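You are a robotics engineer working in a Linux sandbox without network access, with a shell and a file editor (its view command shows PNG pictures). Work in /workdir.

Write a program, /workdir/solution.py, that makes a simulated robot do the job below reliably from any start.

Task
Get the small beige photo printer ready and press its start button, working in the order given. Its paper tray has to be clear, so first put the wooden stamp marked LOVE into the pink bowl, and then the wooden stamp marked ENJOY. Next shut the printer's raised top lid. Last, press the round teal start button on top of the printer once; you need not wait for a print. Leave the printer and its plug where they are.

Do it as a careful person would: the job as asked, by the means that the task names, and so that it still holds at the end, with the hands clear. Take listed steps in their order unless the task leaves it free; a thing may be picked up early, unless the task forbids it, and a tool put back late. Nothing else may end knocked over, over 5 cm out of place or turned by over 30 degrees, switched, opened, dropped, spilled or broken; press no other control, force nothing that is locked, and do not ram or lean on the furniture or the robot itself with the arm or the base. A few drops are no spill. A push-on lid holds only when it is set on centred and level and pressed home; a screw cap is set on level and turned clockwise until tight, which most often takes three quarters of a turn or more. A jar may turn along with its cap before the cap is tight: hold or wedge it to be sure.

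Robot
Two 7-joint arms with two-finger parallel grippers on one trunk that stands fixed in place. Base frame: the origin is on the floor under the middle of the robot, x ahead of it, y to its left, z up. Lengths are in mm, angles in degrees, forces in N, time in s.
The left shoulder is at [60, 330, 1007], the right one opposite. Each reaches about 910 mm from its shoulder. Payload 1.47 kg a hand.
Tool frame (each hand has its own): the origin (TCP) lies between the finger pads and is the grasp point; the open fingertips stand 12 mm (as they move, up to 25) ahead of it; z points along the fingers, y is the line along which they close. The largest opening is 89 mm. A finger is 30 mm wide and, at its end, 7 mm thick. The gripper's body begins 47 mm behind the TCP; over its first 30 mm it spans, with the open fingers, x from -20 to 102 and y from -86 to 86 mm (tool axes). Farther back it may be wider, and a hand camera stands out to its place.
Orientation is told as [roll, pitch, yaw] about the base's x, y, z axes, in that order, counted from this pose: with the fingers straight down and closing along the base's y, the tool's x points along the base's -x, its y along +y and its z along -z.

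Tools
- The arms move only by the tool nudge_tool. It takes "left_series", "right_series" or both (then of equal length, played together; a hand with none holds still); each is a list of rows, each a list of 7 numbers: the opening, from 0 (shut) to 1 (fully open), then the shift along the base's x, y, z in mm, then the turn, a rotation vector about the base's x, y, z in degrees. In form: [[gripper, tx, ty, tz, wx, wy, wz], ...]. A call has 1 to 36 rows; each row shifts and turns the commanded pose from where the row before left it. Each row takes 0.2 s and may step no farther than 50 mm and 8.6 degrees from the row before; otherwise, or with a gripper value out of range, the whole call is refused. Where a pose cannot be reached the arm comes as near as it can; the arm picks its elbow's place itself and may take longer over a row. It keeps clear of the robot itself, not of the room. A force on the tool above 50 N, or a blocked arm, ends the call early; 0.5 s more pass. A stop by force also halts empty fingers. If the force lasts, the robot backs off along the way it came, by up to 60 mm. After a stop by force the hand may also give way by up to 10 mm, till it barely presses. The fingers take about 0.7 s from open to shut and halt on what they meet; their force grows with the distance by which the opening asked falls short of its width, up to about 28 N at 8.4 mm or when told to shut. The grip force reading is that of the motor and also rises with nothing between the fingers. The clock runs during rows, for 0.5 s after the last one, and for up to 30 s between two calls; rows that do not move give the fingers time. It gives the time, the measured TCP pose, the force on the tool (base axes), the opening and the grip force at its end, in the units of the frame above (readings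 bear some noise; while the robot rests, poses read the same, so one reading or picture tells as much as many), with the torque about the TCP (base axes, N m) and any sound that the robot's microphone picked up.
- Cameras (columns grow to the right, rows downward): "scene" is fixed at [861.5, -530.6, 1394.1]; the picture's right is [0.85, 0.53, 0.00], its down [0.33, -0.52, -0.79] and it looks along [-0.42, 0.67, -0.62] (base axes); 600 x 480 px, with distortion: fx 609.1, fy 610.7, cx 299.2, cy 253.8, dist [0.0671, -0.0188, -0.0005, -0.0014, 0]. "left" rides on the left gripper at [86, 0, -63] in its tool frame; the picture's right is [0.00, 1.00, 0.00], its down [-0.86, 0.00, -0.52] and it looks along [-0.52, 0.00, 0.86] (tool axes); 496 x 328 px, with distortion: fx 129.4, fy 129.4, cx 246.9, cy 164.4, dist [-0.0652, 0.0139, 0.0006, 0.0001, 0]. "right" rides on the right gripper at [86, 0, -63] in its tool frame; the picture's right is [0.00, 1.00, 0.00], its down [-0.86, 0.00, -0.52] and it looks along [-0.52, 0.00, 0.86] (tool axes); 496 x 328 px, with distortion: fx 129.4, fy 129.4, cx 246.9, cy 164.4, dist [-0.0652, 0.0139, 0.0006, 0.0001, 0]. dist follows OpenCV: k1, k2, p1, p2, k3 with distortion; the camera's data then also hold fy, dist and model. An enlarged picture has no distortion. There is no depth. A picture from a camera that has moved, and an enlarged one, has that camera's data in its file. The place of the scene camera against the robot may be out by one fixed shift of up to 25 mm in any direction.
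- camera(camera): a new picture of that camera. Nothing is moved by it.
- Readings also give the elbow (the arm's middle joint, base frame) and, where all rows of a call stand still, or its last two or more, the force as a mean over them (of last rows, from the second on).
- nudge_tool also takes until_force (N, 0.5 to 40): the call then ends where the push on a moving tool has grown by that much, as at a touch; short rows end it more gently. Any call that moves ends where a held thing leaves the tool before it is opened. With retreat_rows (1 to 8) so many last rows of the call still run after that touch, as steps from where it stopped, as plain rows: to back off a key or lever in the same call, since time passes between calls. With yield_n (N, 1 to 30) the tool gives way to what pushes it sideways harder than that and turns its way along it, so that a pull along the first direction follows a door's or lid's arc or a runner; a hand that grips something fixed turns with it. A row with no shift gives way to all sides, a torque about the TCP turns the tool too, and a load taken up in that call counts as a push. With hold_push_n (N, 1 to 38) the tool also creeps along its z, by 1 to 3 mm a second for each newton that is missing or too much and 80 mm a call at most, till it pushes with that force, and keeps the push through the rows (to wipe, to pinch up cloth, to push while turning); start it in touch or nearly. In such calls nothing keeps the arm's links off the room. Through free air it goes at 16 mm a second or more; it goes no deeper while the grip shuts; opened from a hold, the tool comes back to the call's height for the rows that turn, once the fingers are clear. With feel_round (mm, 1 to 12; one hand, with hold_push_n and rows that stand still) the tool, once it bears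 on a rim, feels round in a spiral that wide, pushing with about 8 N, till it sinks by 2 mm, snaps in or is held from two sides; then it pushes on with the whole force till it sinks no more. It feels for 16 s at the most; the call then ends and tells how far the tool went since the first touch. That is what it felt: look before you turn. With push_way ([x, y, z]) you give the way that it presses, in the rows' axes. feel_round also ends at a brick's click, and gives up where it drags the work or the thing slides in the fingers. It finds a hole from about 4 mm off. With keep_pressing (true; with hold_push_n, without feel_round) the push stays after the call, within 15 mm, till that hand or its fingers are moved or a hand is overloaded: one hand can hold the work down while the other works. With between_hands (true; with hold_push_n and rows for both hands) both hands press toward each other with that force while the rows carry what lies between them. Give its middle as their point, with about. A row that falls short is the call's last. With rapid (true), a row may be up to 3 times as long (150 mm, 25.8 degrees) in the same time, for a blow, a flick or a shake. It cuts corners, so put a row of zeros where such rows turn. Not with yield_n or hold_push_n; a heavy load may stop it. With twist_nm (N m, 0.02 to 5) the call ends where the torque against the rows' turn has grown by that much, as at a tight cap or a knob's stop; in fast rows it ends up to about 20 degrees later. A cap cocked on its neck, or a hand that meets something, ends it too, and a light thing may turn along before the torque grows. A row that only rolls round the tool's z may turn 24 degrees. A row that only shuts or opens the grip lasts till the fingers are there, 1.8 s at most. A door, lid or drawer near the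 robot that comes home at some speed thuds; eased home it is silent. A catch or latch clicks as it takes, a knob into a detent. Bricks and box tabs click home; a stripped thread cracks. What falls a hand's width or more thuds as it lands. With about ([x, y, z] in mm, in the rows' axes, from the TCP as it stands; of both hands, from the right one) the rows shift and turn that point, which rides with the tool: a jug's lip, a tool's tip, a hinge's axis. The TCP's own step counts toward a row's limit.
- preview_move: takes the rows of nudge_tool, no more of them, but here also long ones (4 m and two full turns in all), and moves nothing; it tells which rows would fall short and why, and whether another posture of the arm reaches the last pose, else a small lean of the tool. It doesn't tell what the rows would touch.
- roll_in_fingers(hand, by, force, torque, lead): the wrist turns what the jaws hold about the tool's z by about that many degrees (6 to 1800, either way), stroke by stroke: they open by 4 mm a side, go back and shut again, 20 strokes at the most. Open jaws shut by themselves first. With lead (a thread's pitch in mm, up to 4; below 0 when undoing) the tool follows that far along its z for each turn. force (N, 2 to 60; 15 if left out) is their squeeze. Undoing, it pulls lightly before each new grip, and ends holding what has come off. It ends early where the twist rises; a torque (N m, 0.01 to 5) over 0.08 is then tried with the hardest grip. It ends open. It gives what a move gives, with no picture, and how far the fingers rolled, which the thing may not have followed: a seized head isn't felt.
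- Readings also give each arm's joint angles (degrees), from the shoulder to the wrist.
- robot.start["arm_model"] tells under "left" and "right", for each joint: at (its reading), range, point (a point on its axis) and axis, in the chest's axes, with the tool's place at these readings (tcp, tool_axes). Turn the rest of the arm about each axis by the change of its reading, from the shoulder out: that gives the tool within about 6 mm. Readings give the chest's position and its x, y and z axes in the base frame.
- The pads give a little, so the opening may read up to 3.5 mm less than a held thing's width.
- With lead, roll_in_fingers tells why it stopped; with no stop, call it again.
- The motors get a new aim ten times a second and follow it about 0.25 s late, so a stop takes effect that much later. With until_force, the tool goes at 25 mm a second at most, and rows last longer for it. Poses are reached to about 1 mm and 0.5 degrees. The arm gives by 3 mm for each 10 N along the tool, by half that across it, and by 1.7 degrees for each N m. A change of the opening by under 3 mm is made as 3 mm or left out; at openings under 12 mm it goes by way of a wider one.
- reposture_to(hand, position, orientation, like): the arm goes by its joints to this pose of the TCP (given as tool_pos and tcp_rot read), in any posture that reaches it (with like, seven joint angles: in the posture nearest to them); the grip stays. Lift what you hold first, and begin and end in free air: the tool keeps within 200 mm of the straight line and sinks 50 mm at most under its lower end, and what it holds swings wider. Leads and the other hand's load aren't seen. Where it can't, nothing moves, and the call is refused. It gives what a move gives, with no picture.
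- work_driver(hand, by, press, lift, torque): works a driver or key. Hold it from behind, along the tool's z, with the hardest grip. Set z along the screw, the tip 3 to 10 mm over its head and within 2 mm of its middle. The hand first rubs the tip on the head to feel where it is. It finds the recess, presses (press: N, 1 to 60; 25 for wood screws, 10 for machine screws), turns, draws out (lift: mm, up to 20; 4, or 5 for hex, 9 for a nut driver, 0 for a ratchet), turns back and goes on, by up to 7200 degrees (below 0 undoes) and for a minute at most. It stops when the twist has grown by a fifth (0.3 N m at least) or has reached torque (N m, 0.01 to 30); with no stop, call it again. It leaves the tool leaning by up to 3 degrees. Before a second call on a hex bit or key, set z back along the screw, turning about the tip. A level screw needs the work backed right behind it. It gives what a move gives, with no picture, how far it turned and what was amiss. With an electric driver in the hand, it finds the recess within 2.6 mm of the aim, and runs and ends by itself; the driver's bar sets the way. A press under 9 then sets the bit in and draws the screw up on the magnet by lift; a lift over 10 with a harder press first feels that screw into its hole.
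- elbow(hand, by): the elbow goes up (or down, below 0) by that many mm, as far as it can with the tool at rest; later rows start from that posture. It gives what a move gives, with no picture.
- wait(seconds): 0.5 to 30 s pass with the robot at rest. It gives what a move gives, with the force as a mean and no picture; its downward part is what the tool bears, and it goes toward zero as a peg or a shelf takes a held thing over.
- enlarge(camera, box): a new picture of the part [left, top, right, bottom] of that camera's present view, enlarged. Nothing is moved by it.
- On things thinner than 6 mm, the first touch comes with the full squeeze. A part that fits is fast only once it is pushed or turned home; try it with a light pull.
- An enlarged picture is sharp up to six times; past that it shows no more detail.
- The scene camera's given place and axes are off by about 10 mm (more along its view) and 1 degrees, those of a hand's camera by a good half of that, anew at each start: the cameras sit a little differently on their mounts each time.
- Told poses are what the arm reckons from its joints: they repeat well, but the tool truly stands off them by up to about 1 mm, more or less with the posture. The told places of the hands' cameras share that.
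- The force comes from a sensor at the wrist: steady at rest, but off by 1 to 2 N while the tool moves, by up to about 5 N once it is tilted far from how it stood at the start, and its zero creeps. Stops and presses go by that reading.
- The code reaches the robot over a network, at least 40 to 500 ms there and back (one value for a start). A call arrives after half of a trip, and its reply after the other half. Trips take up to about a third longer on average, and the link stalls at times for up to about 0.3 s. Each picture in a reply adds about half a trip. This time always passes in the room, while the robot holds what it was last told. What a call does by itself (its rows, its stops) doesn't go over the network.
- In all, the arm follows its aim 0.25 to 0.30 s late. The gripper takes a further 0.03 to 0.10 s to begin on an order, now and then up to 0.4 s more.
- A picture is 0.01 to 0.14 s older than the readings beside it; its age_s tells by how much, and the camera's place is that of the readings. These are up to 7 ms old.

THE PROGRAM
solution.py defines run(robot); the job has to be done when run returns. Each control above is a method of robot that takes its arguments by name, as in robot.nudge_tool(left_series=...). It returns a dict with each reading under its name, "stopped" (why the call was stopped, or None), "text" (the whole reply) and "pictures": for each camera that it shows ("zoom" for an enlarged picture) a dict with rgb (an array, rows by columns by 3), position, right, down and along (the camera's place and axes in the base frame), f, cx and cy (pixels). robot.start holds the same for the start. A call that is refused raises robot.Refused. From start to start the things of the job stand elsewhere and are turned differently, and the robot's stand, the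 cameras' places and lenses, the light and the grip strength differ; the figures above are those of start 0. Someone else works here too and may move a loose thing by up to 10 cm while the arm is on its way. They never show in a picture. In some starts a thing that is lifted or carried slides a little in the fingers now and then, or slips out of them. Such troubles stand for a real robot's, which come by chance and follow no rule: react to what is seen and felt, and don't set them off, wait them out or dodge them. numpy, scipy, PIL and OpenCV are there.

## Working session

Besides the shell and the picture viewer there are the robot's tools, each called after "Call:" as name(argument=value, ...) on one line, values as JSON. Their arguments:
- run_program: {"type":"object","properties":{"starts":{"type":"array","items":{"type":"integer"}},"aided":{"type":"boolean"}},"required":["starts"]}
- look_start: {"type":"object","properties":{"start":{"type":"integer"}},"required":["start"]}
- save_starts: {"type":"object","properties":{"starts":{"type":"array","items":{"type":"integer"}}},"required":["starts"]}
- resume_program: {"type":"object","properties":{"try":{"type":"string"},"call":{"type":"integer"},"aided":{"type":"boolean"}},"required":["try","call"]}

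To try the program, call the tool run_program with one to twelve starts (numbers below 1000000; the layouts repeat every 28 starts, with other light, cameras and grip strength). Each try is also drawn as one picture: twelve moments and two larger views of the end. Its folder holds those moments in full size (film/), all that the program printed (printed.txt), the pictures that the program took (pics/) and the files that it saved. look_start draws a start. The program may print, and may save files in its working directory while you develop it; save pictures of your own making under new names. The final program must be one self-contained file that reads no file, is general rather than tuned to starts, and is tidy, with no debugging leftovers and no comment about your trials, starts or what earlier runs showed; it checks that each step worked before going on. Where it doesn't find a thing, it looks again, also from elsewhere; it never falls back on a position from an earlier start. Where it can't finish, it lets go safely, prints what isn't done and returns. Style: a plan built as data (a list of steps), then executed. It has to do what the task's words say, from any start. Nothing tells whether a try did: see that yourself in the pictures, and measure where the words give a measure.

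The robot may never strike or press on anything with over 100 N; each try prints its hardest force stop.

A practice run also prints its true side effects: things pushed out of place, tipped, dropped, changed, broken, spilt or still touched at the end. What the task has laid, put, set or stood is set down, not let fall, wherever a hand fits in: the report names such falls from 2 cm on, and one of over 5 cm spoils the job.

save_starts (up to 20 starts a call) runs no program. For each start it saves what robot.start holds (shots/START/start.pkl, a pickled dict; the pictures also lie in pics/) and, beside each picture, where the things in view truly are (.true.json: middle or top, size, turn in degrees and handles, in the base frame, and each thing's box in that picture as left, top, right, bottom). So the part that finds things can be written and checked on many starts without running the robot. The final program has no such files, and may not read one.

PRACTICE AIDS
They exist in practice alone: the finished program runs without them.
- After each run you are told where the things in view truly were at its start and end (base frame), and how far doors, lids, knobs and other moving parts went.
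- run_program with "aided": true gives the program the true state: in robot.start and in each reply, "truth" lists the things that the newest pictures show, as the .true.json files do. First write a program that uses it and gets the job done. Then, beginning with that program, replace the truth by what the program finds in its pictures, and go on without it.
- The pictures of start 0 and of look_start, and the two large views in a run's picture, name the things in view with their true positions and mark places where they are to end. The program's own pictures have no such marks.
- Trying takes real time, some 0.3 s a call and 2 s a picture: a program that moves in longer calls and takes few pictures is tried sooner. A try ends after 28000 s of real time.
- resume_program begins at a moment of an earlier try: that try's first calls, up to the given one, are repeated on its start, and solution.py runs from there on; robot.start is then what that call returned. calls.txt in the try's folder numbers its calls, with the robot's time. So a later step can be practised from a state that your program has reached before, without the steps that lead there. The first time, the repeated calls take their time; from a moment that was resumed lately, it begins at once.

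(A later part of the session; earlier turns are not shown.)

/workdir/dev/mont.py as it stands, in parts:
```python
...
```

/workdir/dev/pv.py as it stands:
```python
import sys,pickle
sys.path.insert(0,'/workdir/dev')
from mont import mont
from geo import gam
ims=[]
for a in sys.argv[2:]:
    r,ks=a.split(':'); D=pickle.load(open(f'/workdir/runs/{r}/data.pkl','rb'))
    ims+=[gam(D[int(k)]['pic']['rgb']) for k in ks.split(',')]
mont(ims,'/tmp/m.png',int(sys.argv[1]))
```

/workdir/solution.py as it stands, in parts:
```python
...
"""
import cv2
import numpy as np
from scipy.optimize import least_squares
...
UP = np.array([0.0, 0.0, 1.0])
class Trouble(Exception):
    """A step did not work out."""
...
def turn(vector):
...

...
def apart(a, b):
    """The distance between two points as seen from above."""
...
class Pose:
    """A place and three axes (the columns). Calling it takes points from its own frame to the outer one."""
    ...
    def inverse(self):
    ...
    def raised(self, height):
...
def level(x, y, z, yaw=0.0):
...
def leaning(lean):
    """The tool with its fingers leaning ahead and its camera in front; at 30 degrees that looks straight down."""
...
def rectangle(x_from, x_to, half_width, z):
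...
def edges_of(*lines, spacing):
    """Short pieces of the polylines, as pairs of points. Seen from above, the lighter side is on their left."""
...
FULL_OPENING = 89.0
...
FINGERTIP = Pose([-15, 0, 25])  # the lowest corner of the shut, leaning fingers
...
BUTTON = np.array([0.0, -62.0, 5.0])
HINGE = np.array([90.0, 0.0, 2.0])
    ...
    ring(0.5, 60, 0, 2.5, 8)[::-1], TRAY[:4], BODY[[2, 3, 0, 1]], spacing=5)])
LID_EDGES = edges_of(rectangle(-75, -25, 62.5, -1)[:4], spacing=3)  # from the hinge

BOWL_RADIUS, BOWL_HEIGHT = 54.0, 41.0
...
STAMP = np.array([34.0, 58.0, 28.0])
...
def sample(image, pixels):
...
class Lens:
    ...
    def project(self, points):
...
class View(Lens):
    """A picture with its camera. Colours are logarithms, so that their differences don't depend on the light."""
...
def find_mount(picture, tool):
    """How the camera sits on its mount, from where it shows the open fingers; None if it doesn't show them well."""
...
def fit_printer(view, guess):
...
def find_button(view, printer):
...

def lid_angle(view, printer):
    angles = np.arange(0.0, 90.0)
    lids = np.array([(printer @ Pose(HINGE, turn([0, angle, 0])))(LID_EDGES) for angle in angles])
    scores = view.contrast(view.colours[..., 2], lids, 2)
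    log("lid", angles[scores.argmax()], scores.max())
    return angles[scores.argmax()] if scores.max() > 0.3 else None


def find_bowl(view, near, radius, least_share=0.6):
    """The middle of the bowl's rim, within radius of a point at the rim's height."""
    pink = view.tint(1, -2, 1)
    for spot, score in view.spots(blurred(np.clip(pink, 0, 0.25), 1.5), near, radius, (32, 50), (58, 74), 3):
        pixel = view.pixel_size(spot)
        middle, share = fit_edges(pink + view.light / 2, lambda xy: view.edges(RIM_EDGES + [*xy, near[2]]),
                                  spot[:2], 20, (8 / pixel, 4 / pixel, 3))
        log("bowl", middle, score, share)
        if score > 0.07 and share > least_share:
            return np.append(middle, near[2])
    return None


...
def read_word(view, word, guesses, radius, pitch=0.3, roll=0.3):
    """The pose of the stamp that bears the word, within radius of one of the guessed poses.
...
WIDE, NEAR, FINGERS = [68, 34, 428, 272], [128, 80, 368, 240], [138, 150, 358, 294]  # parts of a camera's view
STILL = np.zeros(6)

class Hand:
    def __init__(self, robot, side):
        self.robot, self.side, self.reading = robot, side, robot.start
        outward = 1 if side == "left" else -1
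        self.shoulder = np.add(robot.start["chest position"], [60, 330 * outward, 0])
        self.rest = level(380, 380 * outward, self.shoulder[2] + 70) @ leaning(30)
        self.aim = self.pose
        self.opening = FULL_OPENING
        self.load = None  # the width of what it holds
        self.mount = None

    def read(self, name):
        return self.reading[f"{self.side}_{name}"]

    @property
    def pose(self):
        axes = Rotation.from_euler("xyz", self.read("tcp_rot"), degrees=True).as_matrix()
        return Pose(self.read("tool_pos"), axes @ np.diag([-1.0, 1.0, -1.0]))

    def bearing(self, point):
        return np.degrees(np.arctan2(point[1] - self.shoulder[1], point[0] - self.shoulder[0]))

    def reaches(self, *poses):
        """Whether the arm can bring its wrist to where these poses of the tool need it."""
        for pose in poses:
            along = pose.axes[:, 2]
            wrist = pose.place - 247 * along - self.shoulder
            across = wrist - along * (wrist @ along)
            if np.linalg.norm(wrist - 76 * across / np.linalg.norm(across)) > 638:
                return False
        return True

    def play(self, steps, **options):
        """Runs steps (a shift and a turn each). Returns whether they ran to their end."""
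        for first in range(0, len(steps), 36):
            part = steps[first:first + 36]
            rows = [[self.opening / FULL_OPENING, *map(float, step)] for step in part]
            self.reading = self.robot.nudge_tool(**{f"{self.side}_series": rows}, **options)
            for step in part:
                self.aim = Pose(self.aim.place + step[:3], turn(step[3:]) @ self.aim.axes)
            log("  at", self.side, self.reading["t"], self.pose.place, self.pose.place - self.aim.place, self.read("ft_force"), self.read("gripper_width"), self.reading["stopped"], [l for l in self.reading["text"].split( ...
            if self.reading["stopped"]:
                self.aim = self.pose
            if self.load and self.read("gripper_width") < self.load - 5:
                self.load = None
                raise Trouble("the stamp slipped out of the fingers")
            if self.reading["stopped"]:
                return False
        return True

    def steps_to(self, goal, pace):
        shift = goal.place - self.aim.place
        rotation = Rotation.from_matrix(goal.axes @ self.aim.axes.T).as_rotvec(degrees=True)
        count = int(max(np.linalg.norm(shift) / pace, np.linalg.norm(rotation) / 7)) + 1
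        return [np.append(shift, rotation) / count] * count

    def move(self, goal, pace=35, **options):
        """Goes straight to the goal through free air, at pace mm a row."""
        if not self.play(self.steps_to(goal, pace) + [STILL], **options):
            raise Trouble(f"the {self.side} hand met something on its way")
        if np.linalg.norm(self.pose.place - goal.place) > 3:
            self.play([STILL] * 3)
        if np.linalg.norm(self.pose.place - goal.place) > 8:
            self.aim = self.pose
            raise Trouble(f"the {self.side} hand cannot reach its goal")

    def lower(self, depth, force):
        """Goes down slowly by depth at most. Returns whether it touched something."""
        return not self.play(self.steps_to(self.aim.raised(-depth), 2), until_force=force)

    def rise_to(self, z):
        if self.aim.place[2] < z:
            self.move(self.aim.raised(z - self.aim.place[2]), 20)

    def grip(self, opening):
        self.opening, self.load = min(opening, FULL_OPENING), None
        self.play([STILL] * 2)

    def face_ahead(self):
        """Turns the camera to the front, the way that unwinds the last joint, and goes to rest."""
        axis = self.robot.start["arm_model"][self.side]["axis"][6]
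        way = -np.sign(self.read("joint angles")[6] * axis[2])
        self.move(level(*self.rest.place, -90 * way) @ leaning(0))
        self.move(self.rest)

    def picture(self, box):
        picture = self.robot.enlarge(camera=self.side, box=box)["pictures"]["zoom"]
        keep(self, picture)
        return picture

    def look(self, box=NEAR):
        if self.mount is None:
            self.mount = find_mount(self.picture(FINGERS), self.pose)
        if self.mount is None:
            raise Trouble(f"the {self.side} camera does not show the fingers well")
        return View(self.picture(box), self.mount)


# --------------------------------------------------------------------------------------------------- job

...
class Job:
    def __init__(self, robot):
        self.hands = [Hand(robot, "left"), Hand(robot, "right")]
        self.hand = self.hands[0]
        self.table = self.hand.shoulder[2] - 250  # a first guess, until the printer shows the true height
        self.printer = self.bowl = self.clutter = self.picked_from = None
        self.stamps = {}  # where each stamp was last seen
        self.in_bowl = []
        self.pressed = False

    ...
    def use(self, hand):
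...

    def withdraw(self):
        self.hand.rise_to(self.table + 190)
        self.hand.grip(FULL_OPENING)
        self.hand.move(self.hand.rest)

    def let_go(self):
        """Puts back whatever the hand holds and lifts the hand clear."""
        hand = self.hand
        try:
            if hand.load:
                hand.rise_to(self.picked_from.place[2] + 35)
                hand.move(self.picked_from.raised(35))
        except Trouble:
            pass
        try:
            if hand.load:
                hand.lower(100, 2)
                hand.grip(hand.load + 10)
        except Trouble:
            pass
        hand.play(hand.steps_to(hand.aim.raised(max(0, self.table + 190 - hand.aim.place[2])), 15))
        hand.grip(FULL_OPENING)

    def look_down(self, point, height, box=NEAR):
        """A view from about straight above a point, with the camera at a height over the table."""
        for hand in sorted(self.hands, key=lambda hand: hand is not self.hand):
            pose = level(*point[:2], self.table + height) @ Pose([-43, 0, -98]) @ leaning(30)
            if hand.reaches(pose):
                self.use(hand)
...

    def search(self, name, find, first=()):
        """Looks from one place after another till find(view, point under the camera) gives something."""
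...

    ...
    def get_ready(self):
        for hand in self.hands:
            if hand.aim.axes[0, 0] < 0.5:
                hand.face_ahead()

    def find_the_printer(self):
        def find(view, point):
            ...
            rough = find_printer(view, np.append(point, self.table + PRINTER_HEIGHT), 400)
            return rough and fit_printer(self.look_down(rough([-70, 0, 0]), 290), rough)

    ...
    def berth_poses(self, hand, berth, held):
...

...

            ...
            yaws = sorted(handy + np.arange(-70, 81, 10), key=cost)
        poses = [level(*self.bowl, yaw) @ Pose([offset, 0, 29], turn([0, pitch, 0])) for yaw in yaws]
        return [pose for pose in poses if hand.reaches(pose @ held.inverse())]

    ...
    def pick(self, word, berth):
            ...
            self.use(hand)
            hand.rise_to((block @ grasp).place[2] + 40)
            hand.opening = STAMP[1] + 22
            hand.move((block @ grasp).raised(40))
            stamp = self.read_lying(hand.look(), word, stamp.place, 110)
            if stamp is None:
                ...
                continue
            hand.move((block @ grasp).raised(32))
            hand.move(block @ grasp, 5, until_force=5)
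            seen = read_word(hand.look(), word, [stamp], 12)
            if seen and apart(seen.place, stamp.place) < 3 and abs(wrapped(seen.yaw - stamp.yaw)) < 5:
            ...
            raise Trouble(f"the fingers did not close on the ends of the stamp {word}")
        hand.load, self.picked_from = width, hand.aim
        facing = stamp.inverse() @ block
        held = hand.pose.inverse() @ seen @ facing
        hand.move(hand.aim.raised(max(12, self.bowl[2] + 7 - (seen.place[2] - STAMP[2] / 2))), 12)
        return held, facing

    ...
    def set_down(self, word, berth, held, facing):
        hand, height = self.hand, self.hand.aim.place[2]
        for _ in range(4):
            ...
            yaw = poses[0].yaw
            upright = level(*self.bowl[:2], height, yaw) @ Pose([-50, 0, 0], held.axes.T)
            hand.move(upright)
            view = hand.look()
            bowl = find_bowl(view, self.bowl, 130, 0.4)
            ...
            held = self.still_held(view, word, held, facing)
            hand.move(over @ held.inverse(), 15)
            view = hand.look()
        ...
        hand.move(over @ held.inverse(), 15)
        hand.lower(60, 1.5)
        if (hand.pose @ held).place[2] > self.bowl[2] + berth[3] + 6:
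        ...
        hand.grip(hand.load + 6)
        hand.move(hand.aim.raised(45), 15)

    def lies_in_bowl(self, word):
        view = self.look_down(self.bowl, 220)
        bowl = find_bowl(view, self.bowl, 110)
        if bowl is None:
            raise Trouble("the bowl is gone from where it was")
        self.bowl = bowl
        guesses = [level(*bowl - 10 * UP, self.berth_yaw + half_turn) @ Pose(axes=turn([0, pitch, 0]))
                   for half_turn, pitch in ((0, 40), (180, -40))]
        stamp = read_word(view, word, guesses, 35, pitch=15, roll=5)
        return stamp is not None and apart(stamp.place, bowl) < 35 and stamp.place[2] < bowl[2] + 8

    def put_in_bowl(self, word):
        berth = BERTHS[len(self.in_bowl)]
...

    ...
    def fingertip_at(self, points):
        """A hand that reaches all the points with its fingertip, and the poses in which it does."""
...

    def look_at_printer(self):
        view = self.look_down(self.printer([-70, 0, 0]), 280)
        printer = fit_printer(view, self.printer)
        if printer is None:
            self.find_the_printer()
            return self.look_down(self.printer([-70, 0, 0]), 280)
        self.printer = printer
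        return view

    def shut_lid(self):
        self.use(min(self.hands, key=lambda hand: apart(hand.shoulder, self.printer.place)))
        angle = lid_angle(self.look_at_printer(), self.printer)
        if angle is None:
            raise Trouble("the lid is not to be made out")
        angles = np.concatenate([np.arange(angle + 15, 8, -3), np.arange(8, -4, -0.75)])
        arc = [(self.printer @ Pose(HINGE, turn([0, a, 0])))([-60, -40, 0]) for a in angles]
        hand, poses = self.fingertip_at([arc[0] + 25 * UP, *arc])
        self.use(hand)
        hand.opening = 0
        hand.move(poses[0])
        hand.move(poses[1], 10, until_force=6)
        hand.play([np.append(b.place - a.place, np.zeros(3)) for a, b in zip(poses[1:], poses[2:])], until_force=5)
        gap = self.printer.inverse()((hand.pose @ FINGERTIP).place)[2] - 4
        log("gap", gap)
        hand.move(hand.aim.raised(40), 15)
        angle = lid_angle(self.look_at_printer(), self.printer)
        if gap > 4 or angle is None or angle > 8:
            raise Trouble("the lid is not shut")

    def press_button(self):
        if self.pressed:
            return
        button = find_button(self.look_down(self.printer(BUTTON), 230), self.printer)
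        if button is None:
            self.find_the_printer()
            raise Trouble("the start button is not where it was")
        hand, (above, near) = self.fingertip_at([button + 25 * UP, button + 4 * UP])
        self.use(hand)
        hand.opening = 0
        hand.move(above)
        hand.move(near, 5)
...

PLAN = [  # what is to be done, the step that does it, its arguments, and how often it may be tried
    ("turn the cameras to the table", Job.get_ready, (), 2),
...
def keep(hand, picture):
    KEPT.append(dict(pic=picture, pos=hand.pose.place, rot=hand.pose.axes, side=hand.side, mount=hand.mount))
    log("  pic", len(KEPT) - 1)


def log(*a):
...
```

View /tmp/m.png

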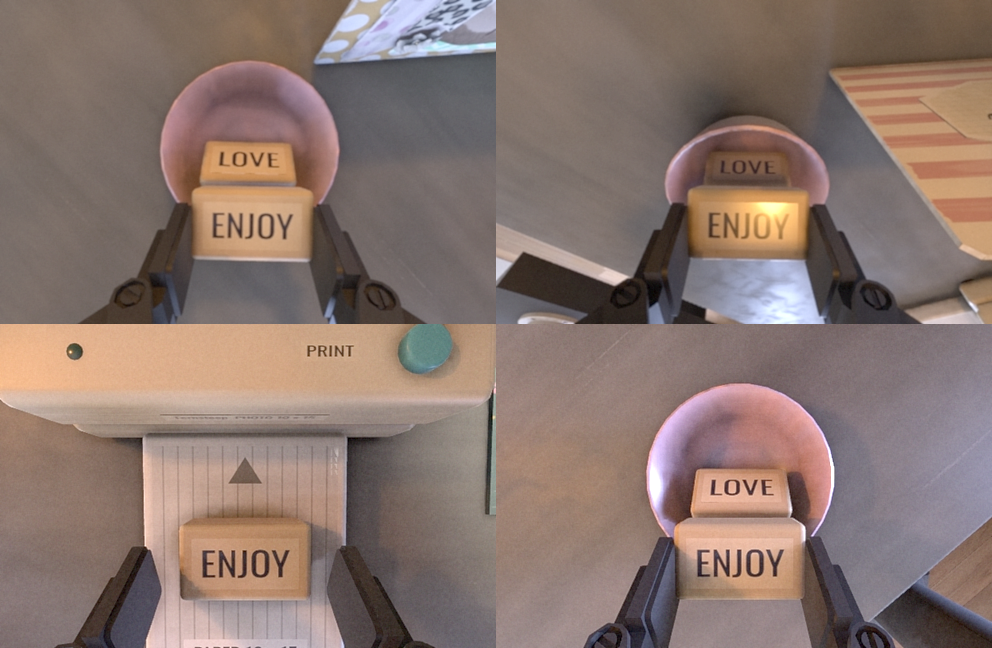

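```bash
cd /workdir; python - <<'E'
s=open('solution.py').read()
def rep(a,b,cnt=1):
    global s
    assert a in s,a
    s=s.replace(a,b) if cnt==0 else s.replace(a,b,cnt)
def between(a,b,new):
    global s
    i=s.index(a); j=s.index(b,i); s=s[:i]+new+s[j:]
rep("LID_EDGES = edges_of(rectangle(-75, -25, 62.5, -1)[:4], spacing=3)  # from the hinge\n","LID_LENGTH = 74.0\n")
between("def lid_angle","def find_bowl",'''def lid_angle(view, printer):
    """How far the lid stands open: the angles at which its front edge would lie over the dark bay are too small."""
    across = np.linspace(-45, 45, 31)[:, None] * [0, 1, 0]
    angles = np.arange(0.0, 90.0)
    fronts = np.array([(printer @ Pose(HINGE, turn([0, angle, 0])))(across + [-LID_LENGTH, 0, -2]) for angle in angles])
    casing = np.median(sample(view.light, view.project(printer(across))))
    dark = np.median(sample(view.light, view.project(fronts)), axis=1) < casing - 0.9
    log("lid", angles[dark])
    return angles[dark].max() if dark.any() else 0.0


''')
between("class Hand:","# --------------------------------------------------------------------------------------------------- job",'''class Hand:
    def __init__(self, robot, side):
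        self.robot, self.side, self.reading = robot, side, robot.start
        outward = 1 if side == "left" else -1
        self.shoulder = np.add(robot.start["chest position"], [60, 330 * outward, 0])
        self.rest = level(380, 380 * outward, self.shoulder[2] + 70) @ leaning(30)
        self.opening = FULL_OPENING
        self.load = None  # the width of what it holds
        self.mount = None

    def read(self, name):
        return self.reading[f"{self.side}_{name}"]

    @property
    def pose(self):
        axes = Rotation.from_euler("xyz", self.read("tcp_rot"), degrees=True).as_matrix()
        return Pose(self.read("tool_pos"), axes @ np.diag([-1.0, 1.0, -1.0]))

    def bearing(self, point):
        return np.degrees(np.arctan2(point[1] - self.shoulder[1], point[0] - self.shoulder[0]))

    def reaches(self, *poses):
        """Whether the arm can bring its wrist to where these poses of the tool need it."""
        for pose in poses:
            along = pose.axes[:, 2]
            wrist = pose.place - 247 * along - self.shoulder
            across = wrist - along * (wrist @ along)
            if np.linalg.norm(wrist - 76 * across / np.linalg.norm(across)) > 638:
                return False
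        return True

    def play(self, steps, **options):
        """Runs steps (a shift and a turn each). Returns whether they ran to their end."""
        for first in range(0, len(steps), 36):
            rows = [[self.opening / FULL_OPENING, *map(float, step)] for step in steps[first:first + 36]]
            self.reading = self.robot.nudge_tool(**{f"{self.side}_series": rows}, **options)
            log("  at", self.side, self.reading["t"], self.pose.place, self.read("ft_force"), self.read("gripper_width"), (self.reading["stopped"] or "")[:110], [l for l in self.reading["text"].split("\\n") if "heard" in l])
            if self.load and self.read("gripper_width") < self.load - 5:
                self.load = None
                raise Trouble("the stamp slipped out of the fingers")
            if self.reading["stopped"]:
                return False
        return True

    def steps_through(self, poses, pace):
        """The steps, of pace mm at most, that lead straight from one pose to the next."""
        steps = []
        for start, goal in zip([self.pose, *poses], poses):
            shift = goal.place - start.place
            rotation = Rotation.from_matrix(goal.axes @ start.axes.T).as_rotvec(degrees=True)
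            count = int(max(np.linalg.norm(shift) / pace, np.linalg.norm(rotation) / 7)) + 1
            steps += [np.append(shift, rotation) / count] * count
        return steps

    def move(self, *poses, pace=35, **options):
        """Goes through the poses, in free air."""
        if not self.play(self.steps_through(poses, pace) + [STILL], **options):
            raise Trouble(f"the {self.side} hand met something on its way")
        if np.linalg.norm(self.pose.place - poses[-1].place) > 3:
            self.play([STILL] * 3)
        log("     off", self.pose.place - poses[-1].place)
        if np.linalg.norm(self.pose.place - poses[-1].place) > 8:
            raise Trouble(f"the {self.side} hand cannot reach its goal")

    def lower(self, depth, force):
        """Goes down slowly by depth at most. Returns whether it touched something."""
        return not self.play(self.steps_through([self.pose.raised(-depth)], 2), until_force=force)

    def lifted_to(self, z):
        """Its pose, raised to the height z if it is below that."""
        return self.pose.raised(max(0, z - self.pose.place[2]))

    def grip(self, opening):
        self.opening, self.load = min(opening, FULL_OPENING), None
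        self.play([STILL] * 2)

    def face_ahead(self):
        """Turns the camera to the front, the way that unwinds the last joint, and goes to rest."""
        axis = self.robot.start["arm_model"][self.side]["axis"][6]
        way = -np.sign(self.read("joint angles")[6] * axis[2])
        self.move(level(*self.rest.place, -90 * way) @ leaning(0), self.rest)

    def picture(self, box):
        picture = self.robot.enlarge(camera=self.side, box=box)["pictures"]["zoom"]
        keep(self, picture)
        return picture

    def look(self, box=NEAR):
        if self.mount is None:
            self.mount = find_mount(self.picture(FINGERS), self.pose)
        if self.mount is None:
            raise Trouble(f"the {self.side} camera does not show the fingers well")
        return View(self.picture(box), self.mount)


''')
between("    def withdraw(self):","    def search(",'''    def withdraw(self):
        self.hand.move(self.hand.lifted_to(self.table + 200), self.hand.rest)

    def let_go(self):
        """Puts back whatever the hand holds and lifts the hand clear."""
        hand = self.hand
        with suppress(Trouble):
            if hand.load:
                hand.move(hand.lifted_to(self.picked_from.place[2] + 35), self.picked_from.raised(35))
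        with suppress(Trouble):
            if hand.load:
                hand.lower(100, 2)
                hand.grip(hand.load + 8)
        with suppress(Trouble):
            hand.move(hand.lifted_to(self.table + 180), pace=15)

    def look_down(self, point, height, box=NEAR, yaw=0.0):
        """A view from straight above a point, with the camera at a height over the table."""
        pose = level(*point[:2], self.table + height, yaw) @ Pose([-43, 0, -98]) @ leaning(30)
        for hand in sorted(self.hands, key=lambda hand: hand is not self.hand):
            if hand.reaches(pose):
                self.use(hand)
                hand.opening = FULL_OPENING
                hand.move(hand.lifted_to(min(pose.place[2], self.table + 150)), pose)
                return hand.look(box)
        raise Trouble("neither hand gets there to look")

''')
rep("import cv2\n","from contextlib import suppress\n\nimport cv2\n")
rep("hand.aim.axes","hand.pose.axes")
rep("Pose([offset, 0, 29], turn([0, pitch, 0]))","Pose([offset, 0, 35], turn([0, pitch, 0]))",0)
rep('''            hand.rise_to((block @ grasp).place[2] + 40)
            hand.opening = STAMP[1] + 22
            hand.move((block @ grasp).raised(40))
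''','''            hand.opening = STAMP[1] + 22
            hand.move(hand.lifted_to((block @ grasp).place[2] + 40), (block @ grasp).raised(40))
''')
rep('''            hand.move((block @ grasp).raised(32))
            hand.move(block @ grasp, 5, until_force=5)
''','''            hand.move((block @ grasp).raised(32), block @ grasp, pace=5, until_force=5)
''')
rep("= width, hand.aim","= width, hand.pose")
rep("hand.move(hand.aim.raised(max(12, self.bowl[2] + 7 - (seen.place[2] - STAMP[2] / 2))), 12)","hand.move(hand.pose.raised(max(12, self.bowl[2] + 8 - (seen.place[2] - STAMP[2] / 2))), pace=12)")
rep("hand, height = self.hand, self.hand.aim.place[2]","hand = self.hand")
rep('''            upright = level(*self.bowl[:2], height, yaw) @ Pose([-50, 0, 0], held.axes.T)
            hand.move(upright)
''','''            upright = level(*self.bowl, yaw) @ Pose([-42, 0, 35]) @ held.inverse()
            way = upright.place - hand.pose.place
            low = Pose(hand.pose.place + way * [1, 1, 0] * max(0, 1 - 70 / np.linalg.norm(way)), upright.axes)
            hand.move(*([low] if np.linalg.norm(way) > 200 else []), upright)
''')
rep("hand.move(over @ held.inverse(), 15)","hand.move(over @ held.inverse(), pace=15)",0)
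rep("hand.lower(60, 1.5)","hand.lower(64, 1.5)")
rep("hand.move(hand.aim.raised(45), 15)","hand.move(hand.pose.raised(45), pace=15)")
between("    def lies_in_bowl","    def put_in_bowl",'''    def lies_in_bowl(self, word):
        view = self.look_down(self.bowl, 230, yaw=self.berth_yaw)
        bowl = find_bowl(view, self.bowl, 110)
        if bowl is None:
            raise Trouble("the bowl is gone from where it was")
        self.bowl = bowl
        guesses = [level(*bowl + height * UP, self.berth_yaw + yaw) @ Pose(axes=turn([0, pitch, 0]))
                   for height in (-20, -5, 10) for yaw, pitch in ((0, 25), (0, 45), (180, -25), (180, -45))]
        stamp = read_word(view, word, guesses, 35, pitch=15, roll=5)
        return stamp is not None and apart(stamp.place, bowl) < 38 and stamp.place[2] < bowl[2] + 15

''')
between("    def look_at_printer","PLAN = [",'''    def look_at_printer(self):
        self.use(min(self.hands, key=lambda hand: apart(hand.shoulder, self.printer.place)))
        for _ in range(2):
            view = self.look_down(self.printer([-10, 0, 0]), 300, yaw=self.printer.yaw)
            printer = fit_printer(view, self.printer)
            if printer is not None:
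                self.printer = printer
                return view
            self.find_the_printer()
        raise Trouble("the printer is not to be made out")

    def shut_lid(self):
        angle = lid_angle(self.look_at_printer(), self.printer)
        # The fingertip follows the lid's own arc beside its tab, slower toward the end, till it feels the casing.
        angles = np.concatenate([np.arange(max(angle, 45) + 15, 8, -3), np.arange(8, -4, -0.75)])
        arc = [(self.printer @ Pose(HINGE, turn([0, a, 0])))([-60, -40, 0]) for a in angles]
        hand, (above, start, *poses) = self.fingertip_at([arc[0] + 25 * UP, *arc])
        self.use(hand)
        hand.opening = 0
        hand.move(Pose([*above.place[:2] - [40, 0], above.place[2] + 10], above.axes), above)
        hand.move(start, pace=5, until_force=5)
        hand.play(hand.steps_through(poses, 5), until_force=5)
        gap = self.printer.inverse()((hand.pose @ FINGERTIP).place)[2] - 4
        log("gap", gap)
        hand.move(hand.pose.raised(40), pace=15)
        if lid_angle(self.look_at_printer(), self.printer) > 8 or gap > 4:
            raise Trouble("the lid is not shut")

    def press_button(self):
        if self.pressed:
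            return
        button = find_button(self.look_down(self.printer(BUTTON), 230, yaw=self.printer.yaw), self.printer)
        if button is None:
            self.find_the_printer()
            raise Trouble("the start button is not where it was")
        hand, (above, near) = self.fingertip_at([button + 25 * UP, button + 3 * UP])
        self.use(hand)
        hand.opening = 0
        hand.move(above)
        idle = hand.read("ft_force")[2]
        hand.move(near, pace=5)
        for _ in range(12):
            self.pressed = "click" in hand.reading["text"]
            if self.pressed or hand.read("ft_force")[2] - idle > 6:
                break
            hand.play([np.append(-1.2 * UP, np.zeros(3)), STILL, STILL])
        hand.move(above, pace=10)
        if not self.pressed:
            raise Trouble("the start button did not click")


''')
rep("self.look_down(rough([-70, 0, 0]), 290)","self.look_down(rough([-40, 0, 0]), 300)")
open('solution.py','w').write(s)
E
grep -n "aim\|rise_to" solution.py; python -c "import solution"
```

```text
(no output)
```

Call:
run_program(starts=[23,27,19,20,21,22])

```text
start 23: the program ran to its end; ended at 181 s after 77 calls; force stops 0; side effects: none; picture: runs/008_start23/film.png
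truly, at the start (base frame, mm): love stamp middle [590.0, -30.0, 799.0], turned -90.0 degrees; pink bead bowl middle [642.0, 394.0, 780.0], turned 148.0 degrees; enjoy stamp middle [645.0, -30.0, 799.0], turned -90.0 degrees; printer lid middle [789.0, -30.0, 859.0], turned to 44.7 degrees (shut 0.0, open 100.0); print key middle [726.0, -92.0, 831.0], slid to -0.0 (shut 0.0, open 3.0); blank chipboard tag middle [738.0, -240.0, 764.0], turned -87.0 degrees; photo printer middle [699.0, -30.0, 794.0], turned -90.0 degrees; ink ribbon cassette middle [779.0, -30.0, 814.0], turned -90.0 degrees; blank chipboard tag middle [742.0, -335.0, 764.0], turned -92.0 degrees
truly, at the end (base frame, mm): love stamp middle [633.0, 384.0, 784.0], turned -44.0 degrees; pink bead bowl middle [643.0, 394.0, 780.0], turned 148.0 degrees; enjoy stamp middle [654.0, 406.0, 794.0], turned -44.0 degrees; printer lid middle [777.0, -30.0, 832.0], turned to -0.0 degrees (shut 0.0, open 100.0); print key middle [726.0, -92.0, 831.0], slid to -0.0 (shut 0.0, open 3.0); photo printer middle [699.0, -30.0, 794.0], turned -90.0 degrees; photo printer cord middle [822.0, -156.0, 781.0]; blank chipboard tag middle [738.0, -240.0, 764.0], turned -87.0 degrees; journal card middle [887.0, 151.0, 848.0], turned -86.0 degrees; photo printer plug middle [900.0, -130.0, 781.0], turned -90.0 degrees; pink page middle [876.0, 188.0, 820.0], turned to 10.6 degrees (shut 0.0, open 186.0); teal page middle [887.0, 182.0, 823.0], turned to 6.8 degrees (shut 0.0, open 182.0); lid middle [946.0, -190.0, 856.0], turned -112.0 degrees; gold dotted page middle [896.0, 184.0, 826.0], turned to 3.2 degrees (shut 0.0, open 178.0); dotted tag middle [874.0, 218.0, 840.0], turned -90.0 degrees; scrapbook layout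 middle [1005.0, 65.0, 913.0], turned -90.0 degrees
truly, parts that move: printer lid turns from 0 (shut) to 100 (open) degrees: 44.7 at the start, -0 to 44.7 on the way, -0 at the end; print key slides from 0 (shut) to 3 (open) mm: -0 at the start, -0 to -0 on the way, -0 at the end; pink page turns from 0 (shut) to 186 (open) degrees: 10.6 at the start, 10.6 to 10.6 on the way, 10.6 at the end; teal page turns from 0 (shut) to 182 (open) degrees: 6.8 at the start, 6.8 to 6.8 on the way, 6.8 at the end; gold dotted page turns from 0 (shut) to 178 (open) degrees: 3.2 at the start, 3.2 to 3.2 on the way, 3.2 at the end; album cover turns from 0 (shut) to 194 (open) degrees: 139.3 at the start, 139.3 to 139.3 on the way, 139.3 at the end; lamp button slides from 0 (shut) to 4 (open) mm: -0 at the start, -0 to -0 on the way, -0 at the end
Trying to shut the printer's lid: the lid is not shut.
Trying to shut the printer's lid: the lid is not shut.
Trying to shut the printer's lid: the lid is not shut.
Not done: shut the printer's lid; press the start button; take the hands clear

start 27: the program ran to its end; ended at 151 s after 79 calls; force stops 0; side effects: none; picture: runs/008_start27/film.png
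truly, at the start (base frame, mm): love stamp middle [590.0, -130.0, 799.0], turned -90.0 degrees; pink bead bowl middle [473.0, -121.0, 780.0], turned 138.0 degrees; enjoy stamp middle [645.0, -130.0, 799.0], turned -90.0 degrees; printer lid middle [789.0, -130.0, 859.0], turned to 44.7 degrees (shut 0.0, open 100.0); print key middle [726.0, -192.0, 831.0], slid to -0.0 (shut 0.0, open 3.0); blank chipboard tag middle [738.0, -340.0, 764.0], turned -87.0 degrees; blank chipboard tag middle [742.0, -435.0, 764.0], turned -92.0 degrees; album cover middle [802.0, 248.0, 822.0], turned to 139.3 degrees (shut 0.0, open 194.0); photo printer middle [698.0, -130.0, 794.0], turned -90.0 degrees
truly, at the end (base frame, mm): love stamp middle [461.0, -124.0, 784.0], turned -76.0 degrees; pink bead bowl middle [475.0, -120.0, 780.0], turned 139.0 degrees; enjoy stamp middle [491.0, -117.0, 794.0], turned -76.0 degrees; printer lid middle [777.0, -130.0, 832.0], turned to -0.0 degrees (shut 0.0, open 100.0); print key middle [726.0, -192.0, 831.0], slid to -0.0 (shut 0.0, open 3.0); photo printer middle [698.0, -130.0, 794.0], turned -90.0 degrees; photo printer cord middle [822.0, -256.0, 781.0]; blank chipboard tag middle [738.0, -340.0, 764.0], turned -87.0 degrees; journal card middle [887.0, 51.0, 848.0], turned -86.0 degrees; photo printer plug middle [900.0, -230.0, 781.0], turned -90.0 degrees; pink page middle [876.0, 88.0, 820.0], turned to 10.6 degrees (shut 0.0, open 186.0); teal page middle [887.0, 82.0, 823.0], turned to 6.8 degrees (shut 0.0, open 182.0); lid middle [946.0, -290.0, 856.0], turned -112.0 degrees; gold dotted page middle [895.0, 84.0, 826.0], turned to 3.2 degrees (shut 0.0, open 178.0); dotted tag middle [874.0, 118.0, 840.0], turned -90.0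 degrees; scrapbook layout middle [1005.0, -35.0, 913.0], turned -90.0 degrees
truly, parts that move: printer lid turns from 0 (shut) to 100 (open) degrees: 44.7 at the start, -0 to 44.7 on the way, -0 at the end; print key slides from 0 (shut) to 3 (open) mm: -0 at the start, -0 to -0 on the way, -0 at the end; album cover turns from 0 (shut) to 194 (open) degrees: 139.3 at the start, 139.3 to 139.3 on the way, 139.3 at the end; pink page turns from 0 (shut) to 186 (open) degrees: 10.6 at the start, 10.6 to 10.6 on the way, 10.6 at the end; teal page turns from 0 (shut) to 182 (open) degrees: 6.8 at the start, 6.8 to 6.8 on the way, 6.8 at the end; gold dotted page turns from 0 (shut) to 178 (open) degrees: 3.2 at the start, 3.2 to 3.2 on the way, 3.2 at the end
Trying to shut the printer's lid: the lid is not shut.
Trying to shut the printer's lid: the lid is not shut.
Trying to shut the printer's lid: the lid is not shut.
Not done: shut the printer's lid; press the start button; take the hands clear

start 19: the program ran to its end; ended at 167 s after 77 calls; force stops 0; side effects: none; picture: runs/008_start19/film.png
truly, at the start (base frame, mm): love stamp middle [590.0, -30.0, 799.0], turned -90.0 degrees; pink bead bowl middle [472.0, 211.0, 780.0], turned -67.0 degrees; enjoy stamp middle [645.0, -30.0, 799.0], turned -90.0 degrees; printer lid middle [789.0, -30.0, 859.0], turned to 44.7 degrees (shut 0.0, open 100.0); print key middle [726.0, -92.0, 831.0], slid to -0.0 (shut 0.0, open 3.0)
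truly, at the end (base frame, mm): love stamp middle [461.0, 212.0, 784.0], turned -94.0 degrees; pink bead bowl middle [476.0, 211.0, 780.0], turned -65.0 degrees; enjoy stamp middle [493.0, 209.0, 794.0], turned -93.0 degrees; printer lid middle [777.0, -30.0, 832.0], turned to -0.0 degrees (shut 0.0, open 100.0); print key middle [726.0, -92.0, 831.0], slid to -0.0 (shut 0.0, open 3.0); ink ribbon cassette middle [779.0, -30.0, 814.0], turned -90.0 degrees; photo printer middle [699.0, -30.0, 794.0], turned -90.0 degrees; photo printer cord middle [822.0, -156.0, 781.0]; blank chipboard tag middle [738.0, -240.0, 764.0], turned -87.0 degrees; journal card middle [887.0, 151.0, 848.0], turned -86.0 degrees; photo printer plug middle [900.0, -130.0, 781.0], turned -90.0 degrees; pink page middle [876.0, 189.0, 820.0], turned to 10.6 degrees (shut 0.0, open 186.0); teal page middle [887.0, 182.0, 823.0], turned to 6.8 degrees (shut 0.0, open 182.0); lid middle [946.0, -190.0, 856.0], turned -112.0 degrees; gold dotted page middle [895.0, 184.0, 826.0], turned to 3.2 degrees (shut 0.0, open 178.0); dotted tag middle [874.0, 218.0, 840.0], turned -90.0 degrees
truly, parts that move: printer lid turns from 0 (shut) to 100 (open) degrees: 44.7 at the start, -0 to 44.7 on the way, -0 at the end; print key slides from 0 (shut) to 3 (open) mm: -0 at the start, -0 to -0 on the way, -0 at the end; pink page turns from 0 (shut) to 186 (open) degrees: 10.6 at the start, 10.6 to 10.6 on the way, 10.6 at the end; teal page turns from 0 (shut) to 182 (open) degrees: 6.8 at the start, 6.8 to 6.8 on the way, 6.8 at the end; gold dotted page turns from 0 (shut) to 178 (open) degrees: 3.2 at the start, 3.2 to 3.2 on the way, 3.2 at the end; album cover turns from 0 (shut) to 194 (open)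 degrees: 139.3 at the start, 139.3 to 139.3 on the way, 139.3 at the end
Trying to shut the printer's lid: the lid is not shut.
Trying to shut the printer's lid: the lid is not shut.
Trying to shut the printer's lid: the lid is not shut.
Not done: shut the printer's lid; press the start button; take the hands clear

start 20: the program ran to its end; ended at 146 s after 77 calls; force stops 0; side effects: none; picture: runs/008_start20/film.png
truly, at the start (base frame, mm): love stamp middle [590.0, -130.0, 799.0], turned -90.0 degrees; pink bead bowl middle [594.0, 305.0, 780.0], turned 163.0 degrees; enjoy stamp middle [645.0, -130.0, 799.0], turned -90.0 degrees; printer lid middle [789.0, -130.0, 859.0], turned to 44.7 degrees (shut 0.0, open 100.0); print key middle [726.0, -192.0, 831.0], slid to -0.0 (shut 0.0, open 3.0); photo printer middle [698.0, -130.0, 794.0], turned -90.0 degrees
truly, at the end (base frame, mm): love stamp middle [588.0, 294.0, 784.0], turned -34.0 degrees; pink bead bowl middle [596.0, 306.0, 780.0], turned 162.0 degrees; enjoy stamp middle [605.0, 320.0, 795.0], turned -34.0 degrees; printer lid middle [777.0, -130.0, 832.0], turned to -0.0 degrees (shut 0.0, open 100.0); print key middle [726.0, -192.0, 831.0], slid to -0.0 (shut 0.0, open 3.0); photo printer middle [698.0, -130.0, 794.0], turned -90.0 degrees; photo printer cord middle [822.0, -256.0, 781.0]; blank chipboard tag middle [738.0, -340.0, 764.0], turned -87.0 degrees; photo printer plug middle [900.0, -230.0, 781.0], turned -90.0 degrees; journal card middle [887.0, 51.0, 848.0], turned -86.0 degrees; pink page middle [876.0, 88.0, 820.0], turned to 10.6 degrees (shut 0.0, open 186.0); teal page middle [887.0, 82.0, 823.0], turned to 6.8 degrees (shut 0.0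, open 182.0); lid middle [946.0, -290.0, 856.0], turned -112.0 degrees; gold dotted page middle [895.0, 84.0, 826.0], turned to 3.2 degrees (shut 0.0, open 178.0); dotted tag middle [874.0, 118.0, 840.0], turned -90.0 degrees; scrapbook layout middle [1005.0, -35.0, 913.0], turned -90.0 degrees
truly, parts that move: printer lid turns from 0 (shut) to 100 (open) degrees: 44.7 at the start, -0 to 44.7 on the way, -0 at the end; print key slides from 0 (shut) to 3 (open) mm: -0 at the start, -0 to -0 on the way, -0 at the end; album cover turns from 0 (shut) to 194 (open) degrees: 139.3 at the start, 139.3 to 139.3 on the way, 139.3 at the end; pink page turns from 0 (shut) to 186 (open) degrees: 10.6 at the start, 10.6 to 10.6 on the way, 10.6 at the end; teal page turns from 0 (shut) to 182 (open) degrees: 6.8 at the start, 6.8 to 6.8 on the way, 6.8 at the end; gold dotted page turns from 0 (shut) to 178 (open) degrees: 3.2 at the start, 3.2 to 3.2 on the way, 3.2 at the end; lamp button slides from 0 (shut) to 4 (open) mm: -0 at the start, -0 to -0 on the way, -0 at the end
Trying to shut the printer's lid: the lid is not shut.
Trying to shut the printer's lid: the lid is not shut.
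Trying to shut the printer's lid: the lid is not shut.
Not done: shut the printer's lid; press the start button; take the hands clear

start 21: the program ran to its end; ended at 151 s after 77 calls; force stops 0; side effects: none; picture: runs/008_start21/film.png
truly, at the start (base frame, mm): love stamp middle [640.0, -80.0, 799.0], turned -90.0 degrees; pink bead bowl middle [493.0, 75.0, 780.0], turned -67.0 degrees; enjoy stamp middle [695.0, -80.0, 799.0], turned -90.0 degrees; printer lid middle [839.0, -80.0, 859.0], turned to 44.7 degrees (shut 0.0, open 100.0); print key middle [776.0, -142.0, 831.0], slid to -0.0 (shut 0.0, open 3.0)
truly, at the end (base frame, mm): love stamp middle [480.0, 75.0, 784.0], turned -90.0 degrees; pink bead bowl middle [495.0, 75.0, 780.0], turned -67.0 degrees; enjoy stamp middle [512.0, 75.0, 793.0], turned -91.0 degrees; printer lid middle [827.0, -80.0, 832.0], turned to -0.0 degrees (shut 0.0, open 100.0); print key middle [776.0, -142.0, 831.0], slid to -0.0 (shut 0.0, open 3.0); ink ribbon cassette middle [829.0, -80.0, 814.0], turned -90.0 degrees; photo printer middle [748.0, -80.0, 794.0], turned -90.0 degrees; photo printer cord middle [872.0, -206.0, 781.0]; blank chipboard tag middle [788.0, -290.0, 764.0], turned -87.0 degrees; journal card middle [937.0, 101.0, 848.0], turned -86.0 degrees; photo printer plug middle [950.0, -180.0, 781.0], turned -90.0 degrees; pink page middle [926.0, 138.0, 820.0], turned to 10.6 degrees (shut 0.0, open 186.0); teal page middle [937.0, 132.0, 823.0], turned to 6.8 degrees (shut 0.0, open 182.0); lid middle [996.0, -240.0, 856.0], turned -112.0 degrees; gold dotted page middle [946.0, 134.0, 826.0], turned to 3.2 degrees (shut 0.0, open 178.0); dotted tag middle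 [924.0, 168.0, 840.0], turned -90.0 degrees
truly, parts that move: printer lid turns from 0 (shut) to 100 (open) degrees: 44.7 at the start, -0 to 44.7 on the way, -0 at the end; print key slides from 0 (shut) to 3 (open) mm: -0 at the start, -0 to -0 on the way, -0 at the end; pink page turns from 0 (shut) to 186 (open) degrees: 10.6 at the start, 10.6 to 10.6 on the way, 10.6 at the end; teal page turns from 0 (shut) to 182 (open) degrees: 6.8 at the start, 6.8 to 6.8 on the way, 6.8 at the end; gold dotted page turns from 0 (shut) to 178 (open) degrees: 3.2 at the start, 3.2 to 3.2 on the way, 3.2 at the end; album cover turns from 0 (shut) to 194 (open) degrees: 139.3 at the start, 139.3 to 139.3 on the way, 139.3 at the end
Trying to shut the printer's lid: the lid is not shut.
Trying to shut the printer's lid: the lid is not shut.
Trying to shut the printer's lid: the lid is not shut.
Not done: shut the printer's lid; press the start button; take the hands clear

start 22: the program ran to its end; ended at 164 s after 79 calls; force stops 0; side effects: none; picture: runs/008_start22/film.png
truly, at the start (base frame, mm): love stamp middle [640.0, -130.0, 799.0], turned -90.0 degrees; pink bead bowl middle [549.0, 232.0, 780.0], turned -10.0 degrees; enjoy stamp middle [695.0, -130.0, 799.0], turned -90.0 degrees; printer lid middle [839.0, -130.0, 859.0], turned to 44.7 degrees (shut 0.0, open 100.0); print key middle [776.0, -192.0, 831.0], slid to -0.0 (shut 0.0, open 3.0)
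truly, at the end (base frame, mm): love stamp middle [536.0, 224.0, 784.0], turned -61.0 degrees; pink bead bowl middle [549.0, 232.0, 780.0], turned -10.0 degrees; enjoy stamp middle [564.0, 240.0, 793.0], turned -61.0 degrees; printer lid middle [827.0, -130.0, 832.0], turned to -0.0 degrees (shut 0.0, open 100.0); print key middle [776.0, -192.0, 831.0], slid to -0.0 (shut 0.0, open 3.0); ink ribbon cassette middle [829.0, -130.0, 814.0], turned -90.0 degrees; photo printer middle [748.0, -130.0, 794.0], turned -90.0 degrees; photo printer cord middle [872.0, -256.0, 781.0]; blank chipboard tag middle [788.0, -340.0, 764.0], turned -87.0 degrees; photo printer plug middle [950.0, -230.0, 781.0], turned -90.0 degrees; journal card middle [937.0, 51.0, 848.0], turned -86.0 degrees; pink page middle [926.0, 88.0, 820.0], turned to 10.6 degrees (shut 0.0, open 186.0); teal page middle [937.0, 82.0, 823.0], turned to 6.8 degrees (shut 0.0, open 182.0); lid middle [996.0, -290.0, 856.0], turned -112.0 degrees; gold dotted page middle [945.0, 84.0, 826.0], turned to 3.2 degrees (shut 0.0, open 178.0); dotted tag middle [924.0, 118.0, 840.0], turned -90.0 degrees
truly, parts that move: printer lid turns from 0 (shut) to 100 (open) degrees: 44.7 at the start, -0 to 44.7 on the way, -0 at the end; print key slides from 0 (shut) to 3 (open) mm: -0 at the start, -0 to -0 on the way, -0 at the end; pink page turns from 0 (shut) to 186 (open) degrees: 10.6 at the start, 10.6 to 10.6 on the way, 10.6 at the end; teal page turns from 0 (shut) to 182 (open) degrees: 6.8 at the start, 6.8 to 6.8 on the way, 6.8 at the end; gold dotted page turns from 0 (shut) to 178 (open) degrees: 3.2 at the start, 3.2 to 3.2 on the way, 3.2 at the end; album cover turns from 0 (shut) to 194 (open)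 degrees: 139.3 at the start, 139.3 to 139.3 on the way, 139.3 at the end
Trying to shut the printer's lid: the lid is not shut.
Trying to shut the printer's lid: the lid is not shut.
Trying to shut the printer's lid: the lid is not shut.
Not done: shut the printer's lid; press the start button; take the hands clear
```

```bash
cd /workdir; sed -n '/shut the/,$p' runs/008_start21/log.txt | cut -c1-200 | head -24; grep -h "^gap\|^rest" runs/008_*/log.txt | tr '\n' ' '; python dev/pv.py 2 008_start21:17,18
```

```text
== shut the printer's lid
  at left 86.1 [379.3, 380.6, 1077.9] [-0.4, -0.3, -0.7] 88.7  []
     off [-0.7, 0.6, 0.8]
  at right 90.1 [722.5, -80.4, 961.3] [0.2, -0.4, -0.5] 88.7  []
     off [0.35, -0.5, -1.02]
  pic 16
mount [3.0, 0.55, 11.75, -0.03, -0.72, -0.37] 0.92
  pic 17
printer [774.74, -79.8, 828.43, 0.04] 0.95
lid [10.0, 11.0, 12.0, 13.0, 14.0, 15.0, 16.0, 17.0, 18.0, 19.0, 20.0, 21.0, 22.0, 23.0, 24.0, 25.0, 26.0, 27.0, 28.0, 29.0, 30.0, 31.0, 32.0, 33.0, 34.0, 35.0, 36.0, 37.0, 38.0, 39.0, 40.0, 41.0, 42.
  at right 93.2 [876.3, -120.5, 942.7] [-0.1, 0.0, -0.3] 0.0  []
     off [0.48, 0.12, 0.12]
  at right 95.2 [875.4, -120.8, 917.7] [0.4, 0.0, -0.7] 0.0  []
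     off [-0.42, -0.18, 0.12]
  at right 103.1 [802.1, -121.2, 864.6] [0.2, -0.5, -0.5] 0.0  []
  at right 105.7 [802.0, -120.4, 862.5] [0.7, -0.5, -0.1] 0.0 stopped in row 10 (right hand): the force on the tool changed by as much as was asked; the commanded pose now  ['heard: thud']
gap 1.16
  at right 107.2 [801.7, -120.5, 902.0] [0.4, -0.7, -0.5] 0.0  []
     off [-0.3, -0.1, -0.5]
  at right 109.0 [721.3, -80.3, 962.9] [0.2, -0.1, -0.5] 88.7  []
     off [-0.44, -0.47, 0.58]
  pic 18
printer [774.71, -79.72, 828.33, 0.03] 0.95
lid [74.0, 75.0, 76.0, 77.0, 78.0, 79.0, 80.0, 81.0, 82.0, 83.0, 84.0, 85.0, 86.0, 87.0, 88.0, 89.0]
rest -16.96 rest -7.18 gap 0.75 gap 1.11 gap 0.94 rest -17.7 rest -6.7 gap 0.92 gap 0.88 gap 1.41 rest -18.79 rest -5.66 gap 1.16 gap 1.36 gap 1.05 rest -18.71 rest -6.2 gap 0.67 gap 0.4 gap 0.91 rest -19.77 rest -7.16 gap 0.88 gap 0.99 gap 0.93 rest -19.5 rest -6.79 gap 0.29 gap 0.65 gap 1.05 
```

View /tmp/m.png

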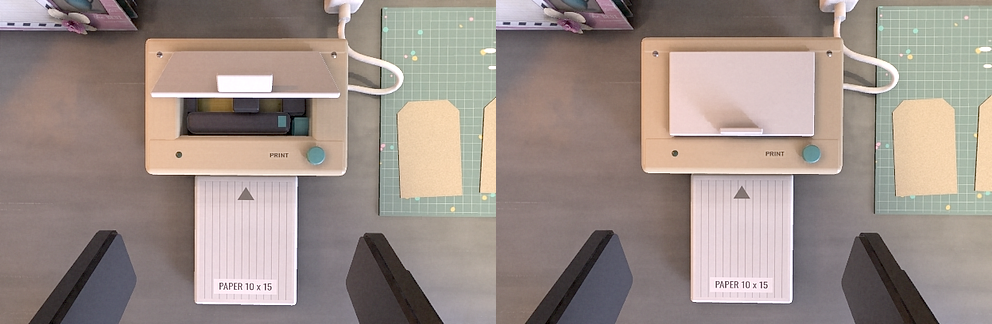

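```bash
cd /workdir; python - <<'E'
s=open('solution.py').read()
s=s.replace("angles = np.arange(0.0, 90.0)\n","angles = np.arange(0.0, 65.0)\n").replace('log("lid", angles[dark])','log("lid", angles[dark][[0, -1]] if dark.any() else 0)')
s=s.replace("np.arange(max(angle, 45) + 15, 8, -3), np.arange(8, -4, -0.75)","np.arange(max(angle, 45) + 15, 7, -3), np.arange(6, -3, -0.3)")
open('solution.py','w').write(s)
E
ls runs/008_start21 runs/008_start21/pics | head -30; cat summ.py | head -30
```

```text
runs/008_start21:
calls.txt
data.pkl
film
film.png
log.txt
pics
printed.txt
solution.py

runs/008_start21/pics:
000_left.json
000_left.png
000_right.json
000_right.png
000_scene.json
000_scene.png
006_zoom.json
006_zoom.png
007_zoom.json
007_zoom.png
010_zoom.json
010_zoom.png
012_zoom.json
012_zoom.png
015_zoom.json
015_zoom.png
017_zoom.json
017_zoom.png
020_zoom.json
import pickle,json,numpy as np
from PIL import Image
ims=[]
for s in range(28):
    d=pickle.load(open(f'shots/{s}/start.pkl','rb'))
    T={}
    for c in ['left','right','scene']:
        for t in json.load(open(f'shots/{s}/pics/000_{c}.true.json'))['things']: T[t['name']]=t
    print('---',s,'L',d['left_tool_pos'],d['left_tcp_rot'],'R',d['right_tool_pos'],d['right_tcp_rot'],'chest',d['chest position'],'scene',d['pictures']['scene']['position'], d['pictures']['scene']['f'],d['pictures']['right']['f'])
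    for n,t in T.items():
        print('   ',n,{k:v for k,v in t.items() if k not in('name','box','moves','shut_open','tilt')})
    ims.append(d['pictures']['scene']['rgb'])
for k in range(0,28,6):
    sub=ims[k:k+6]
    while len(sub)<6: sub.append(np.zeros_like(ims[0]))
    Image.fromarray(np.vstack([np.hstack(sub[:3]),np.hstack(sub[3:])])).save(f'/tmp/sc{k}.png')
```

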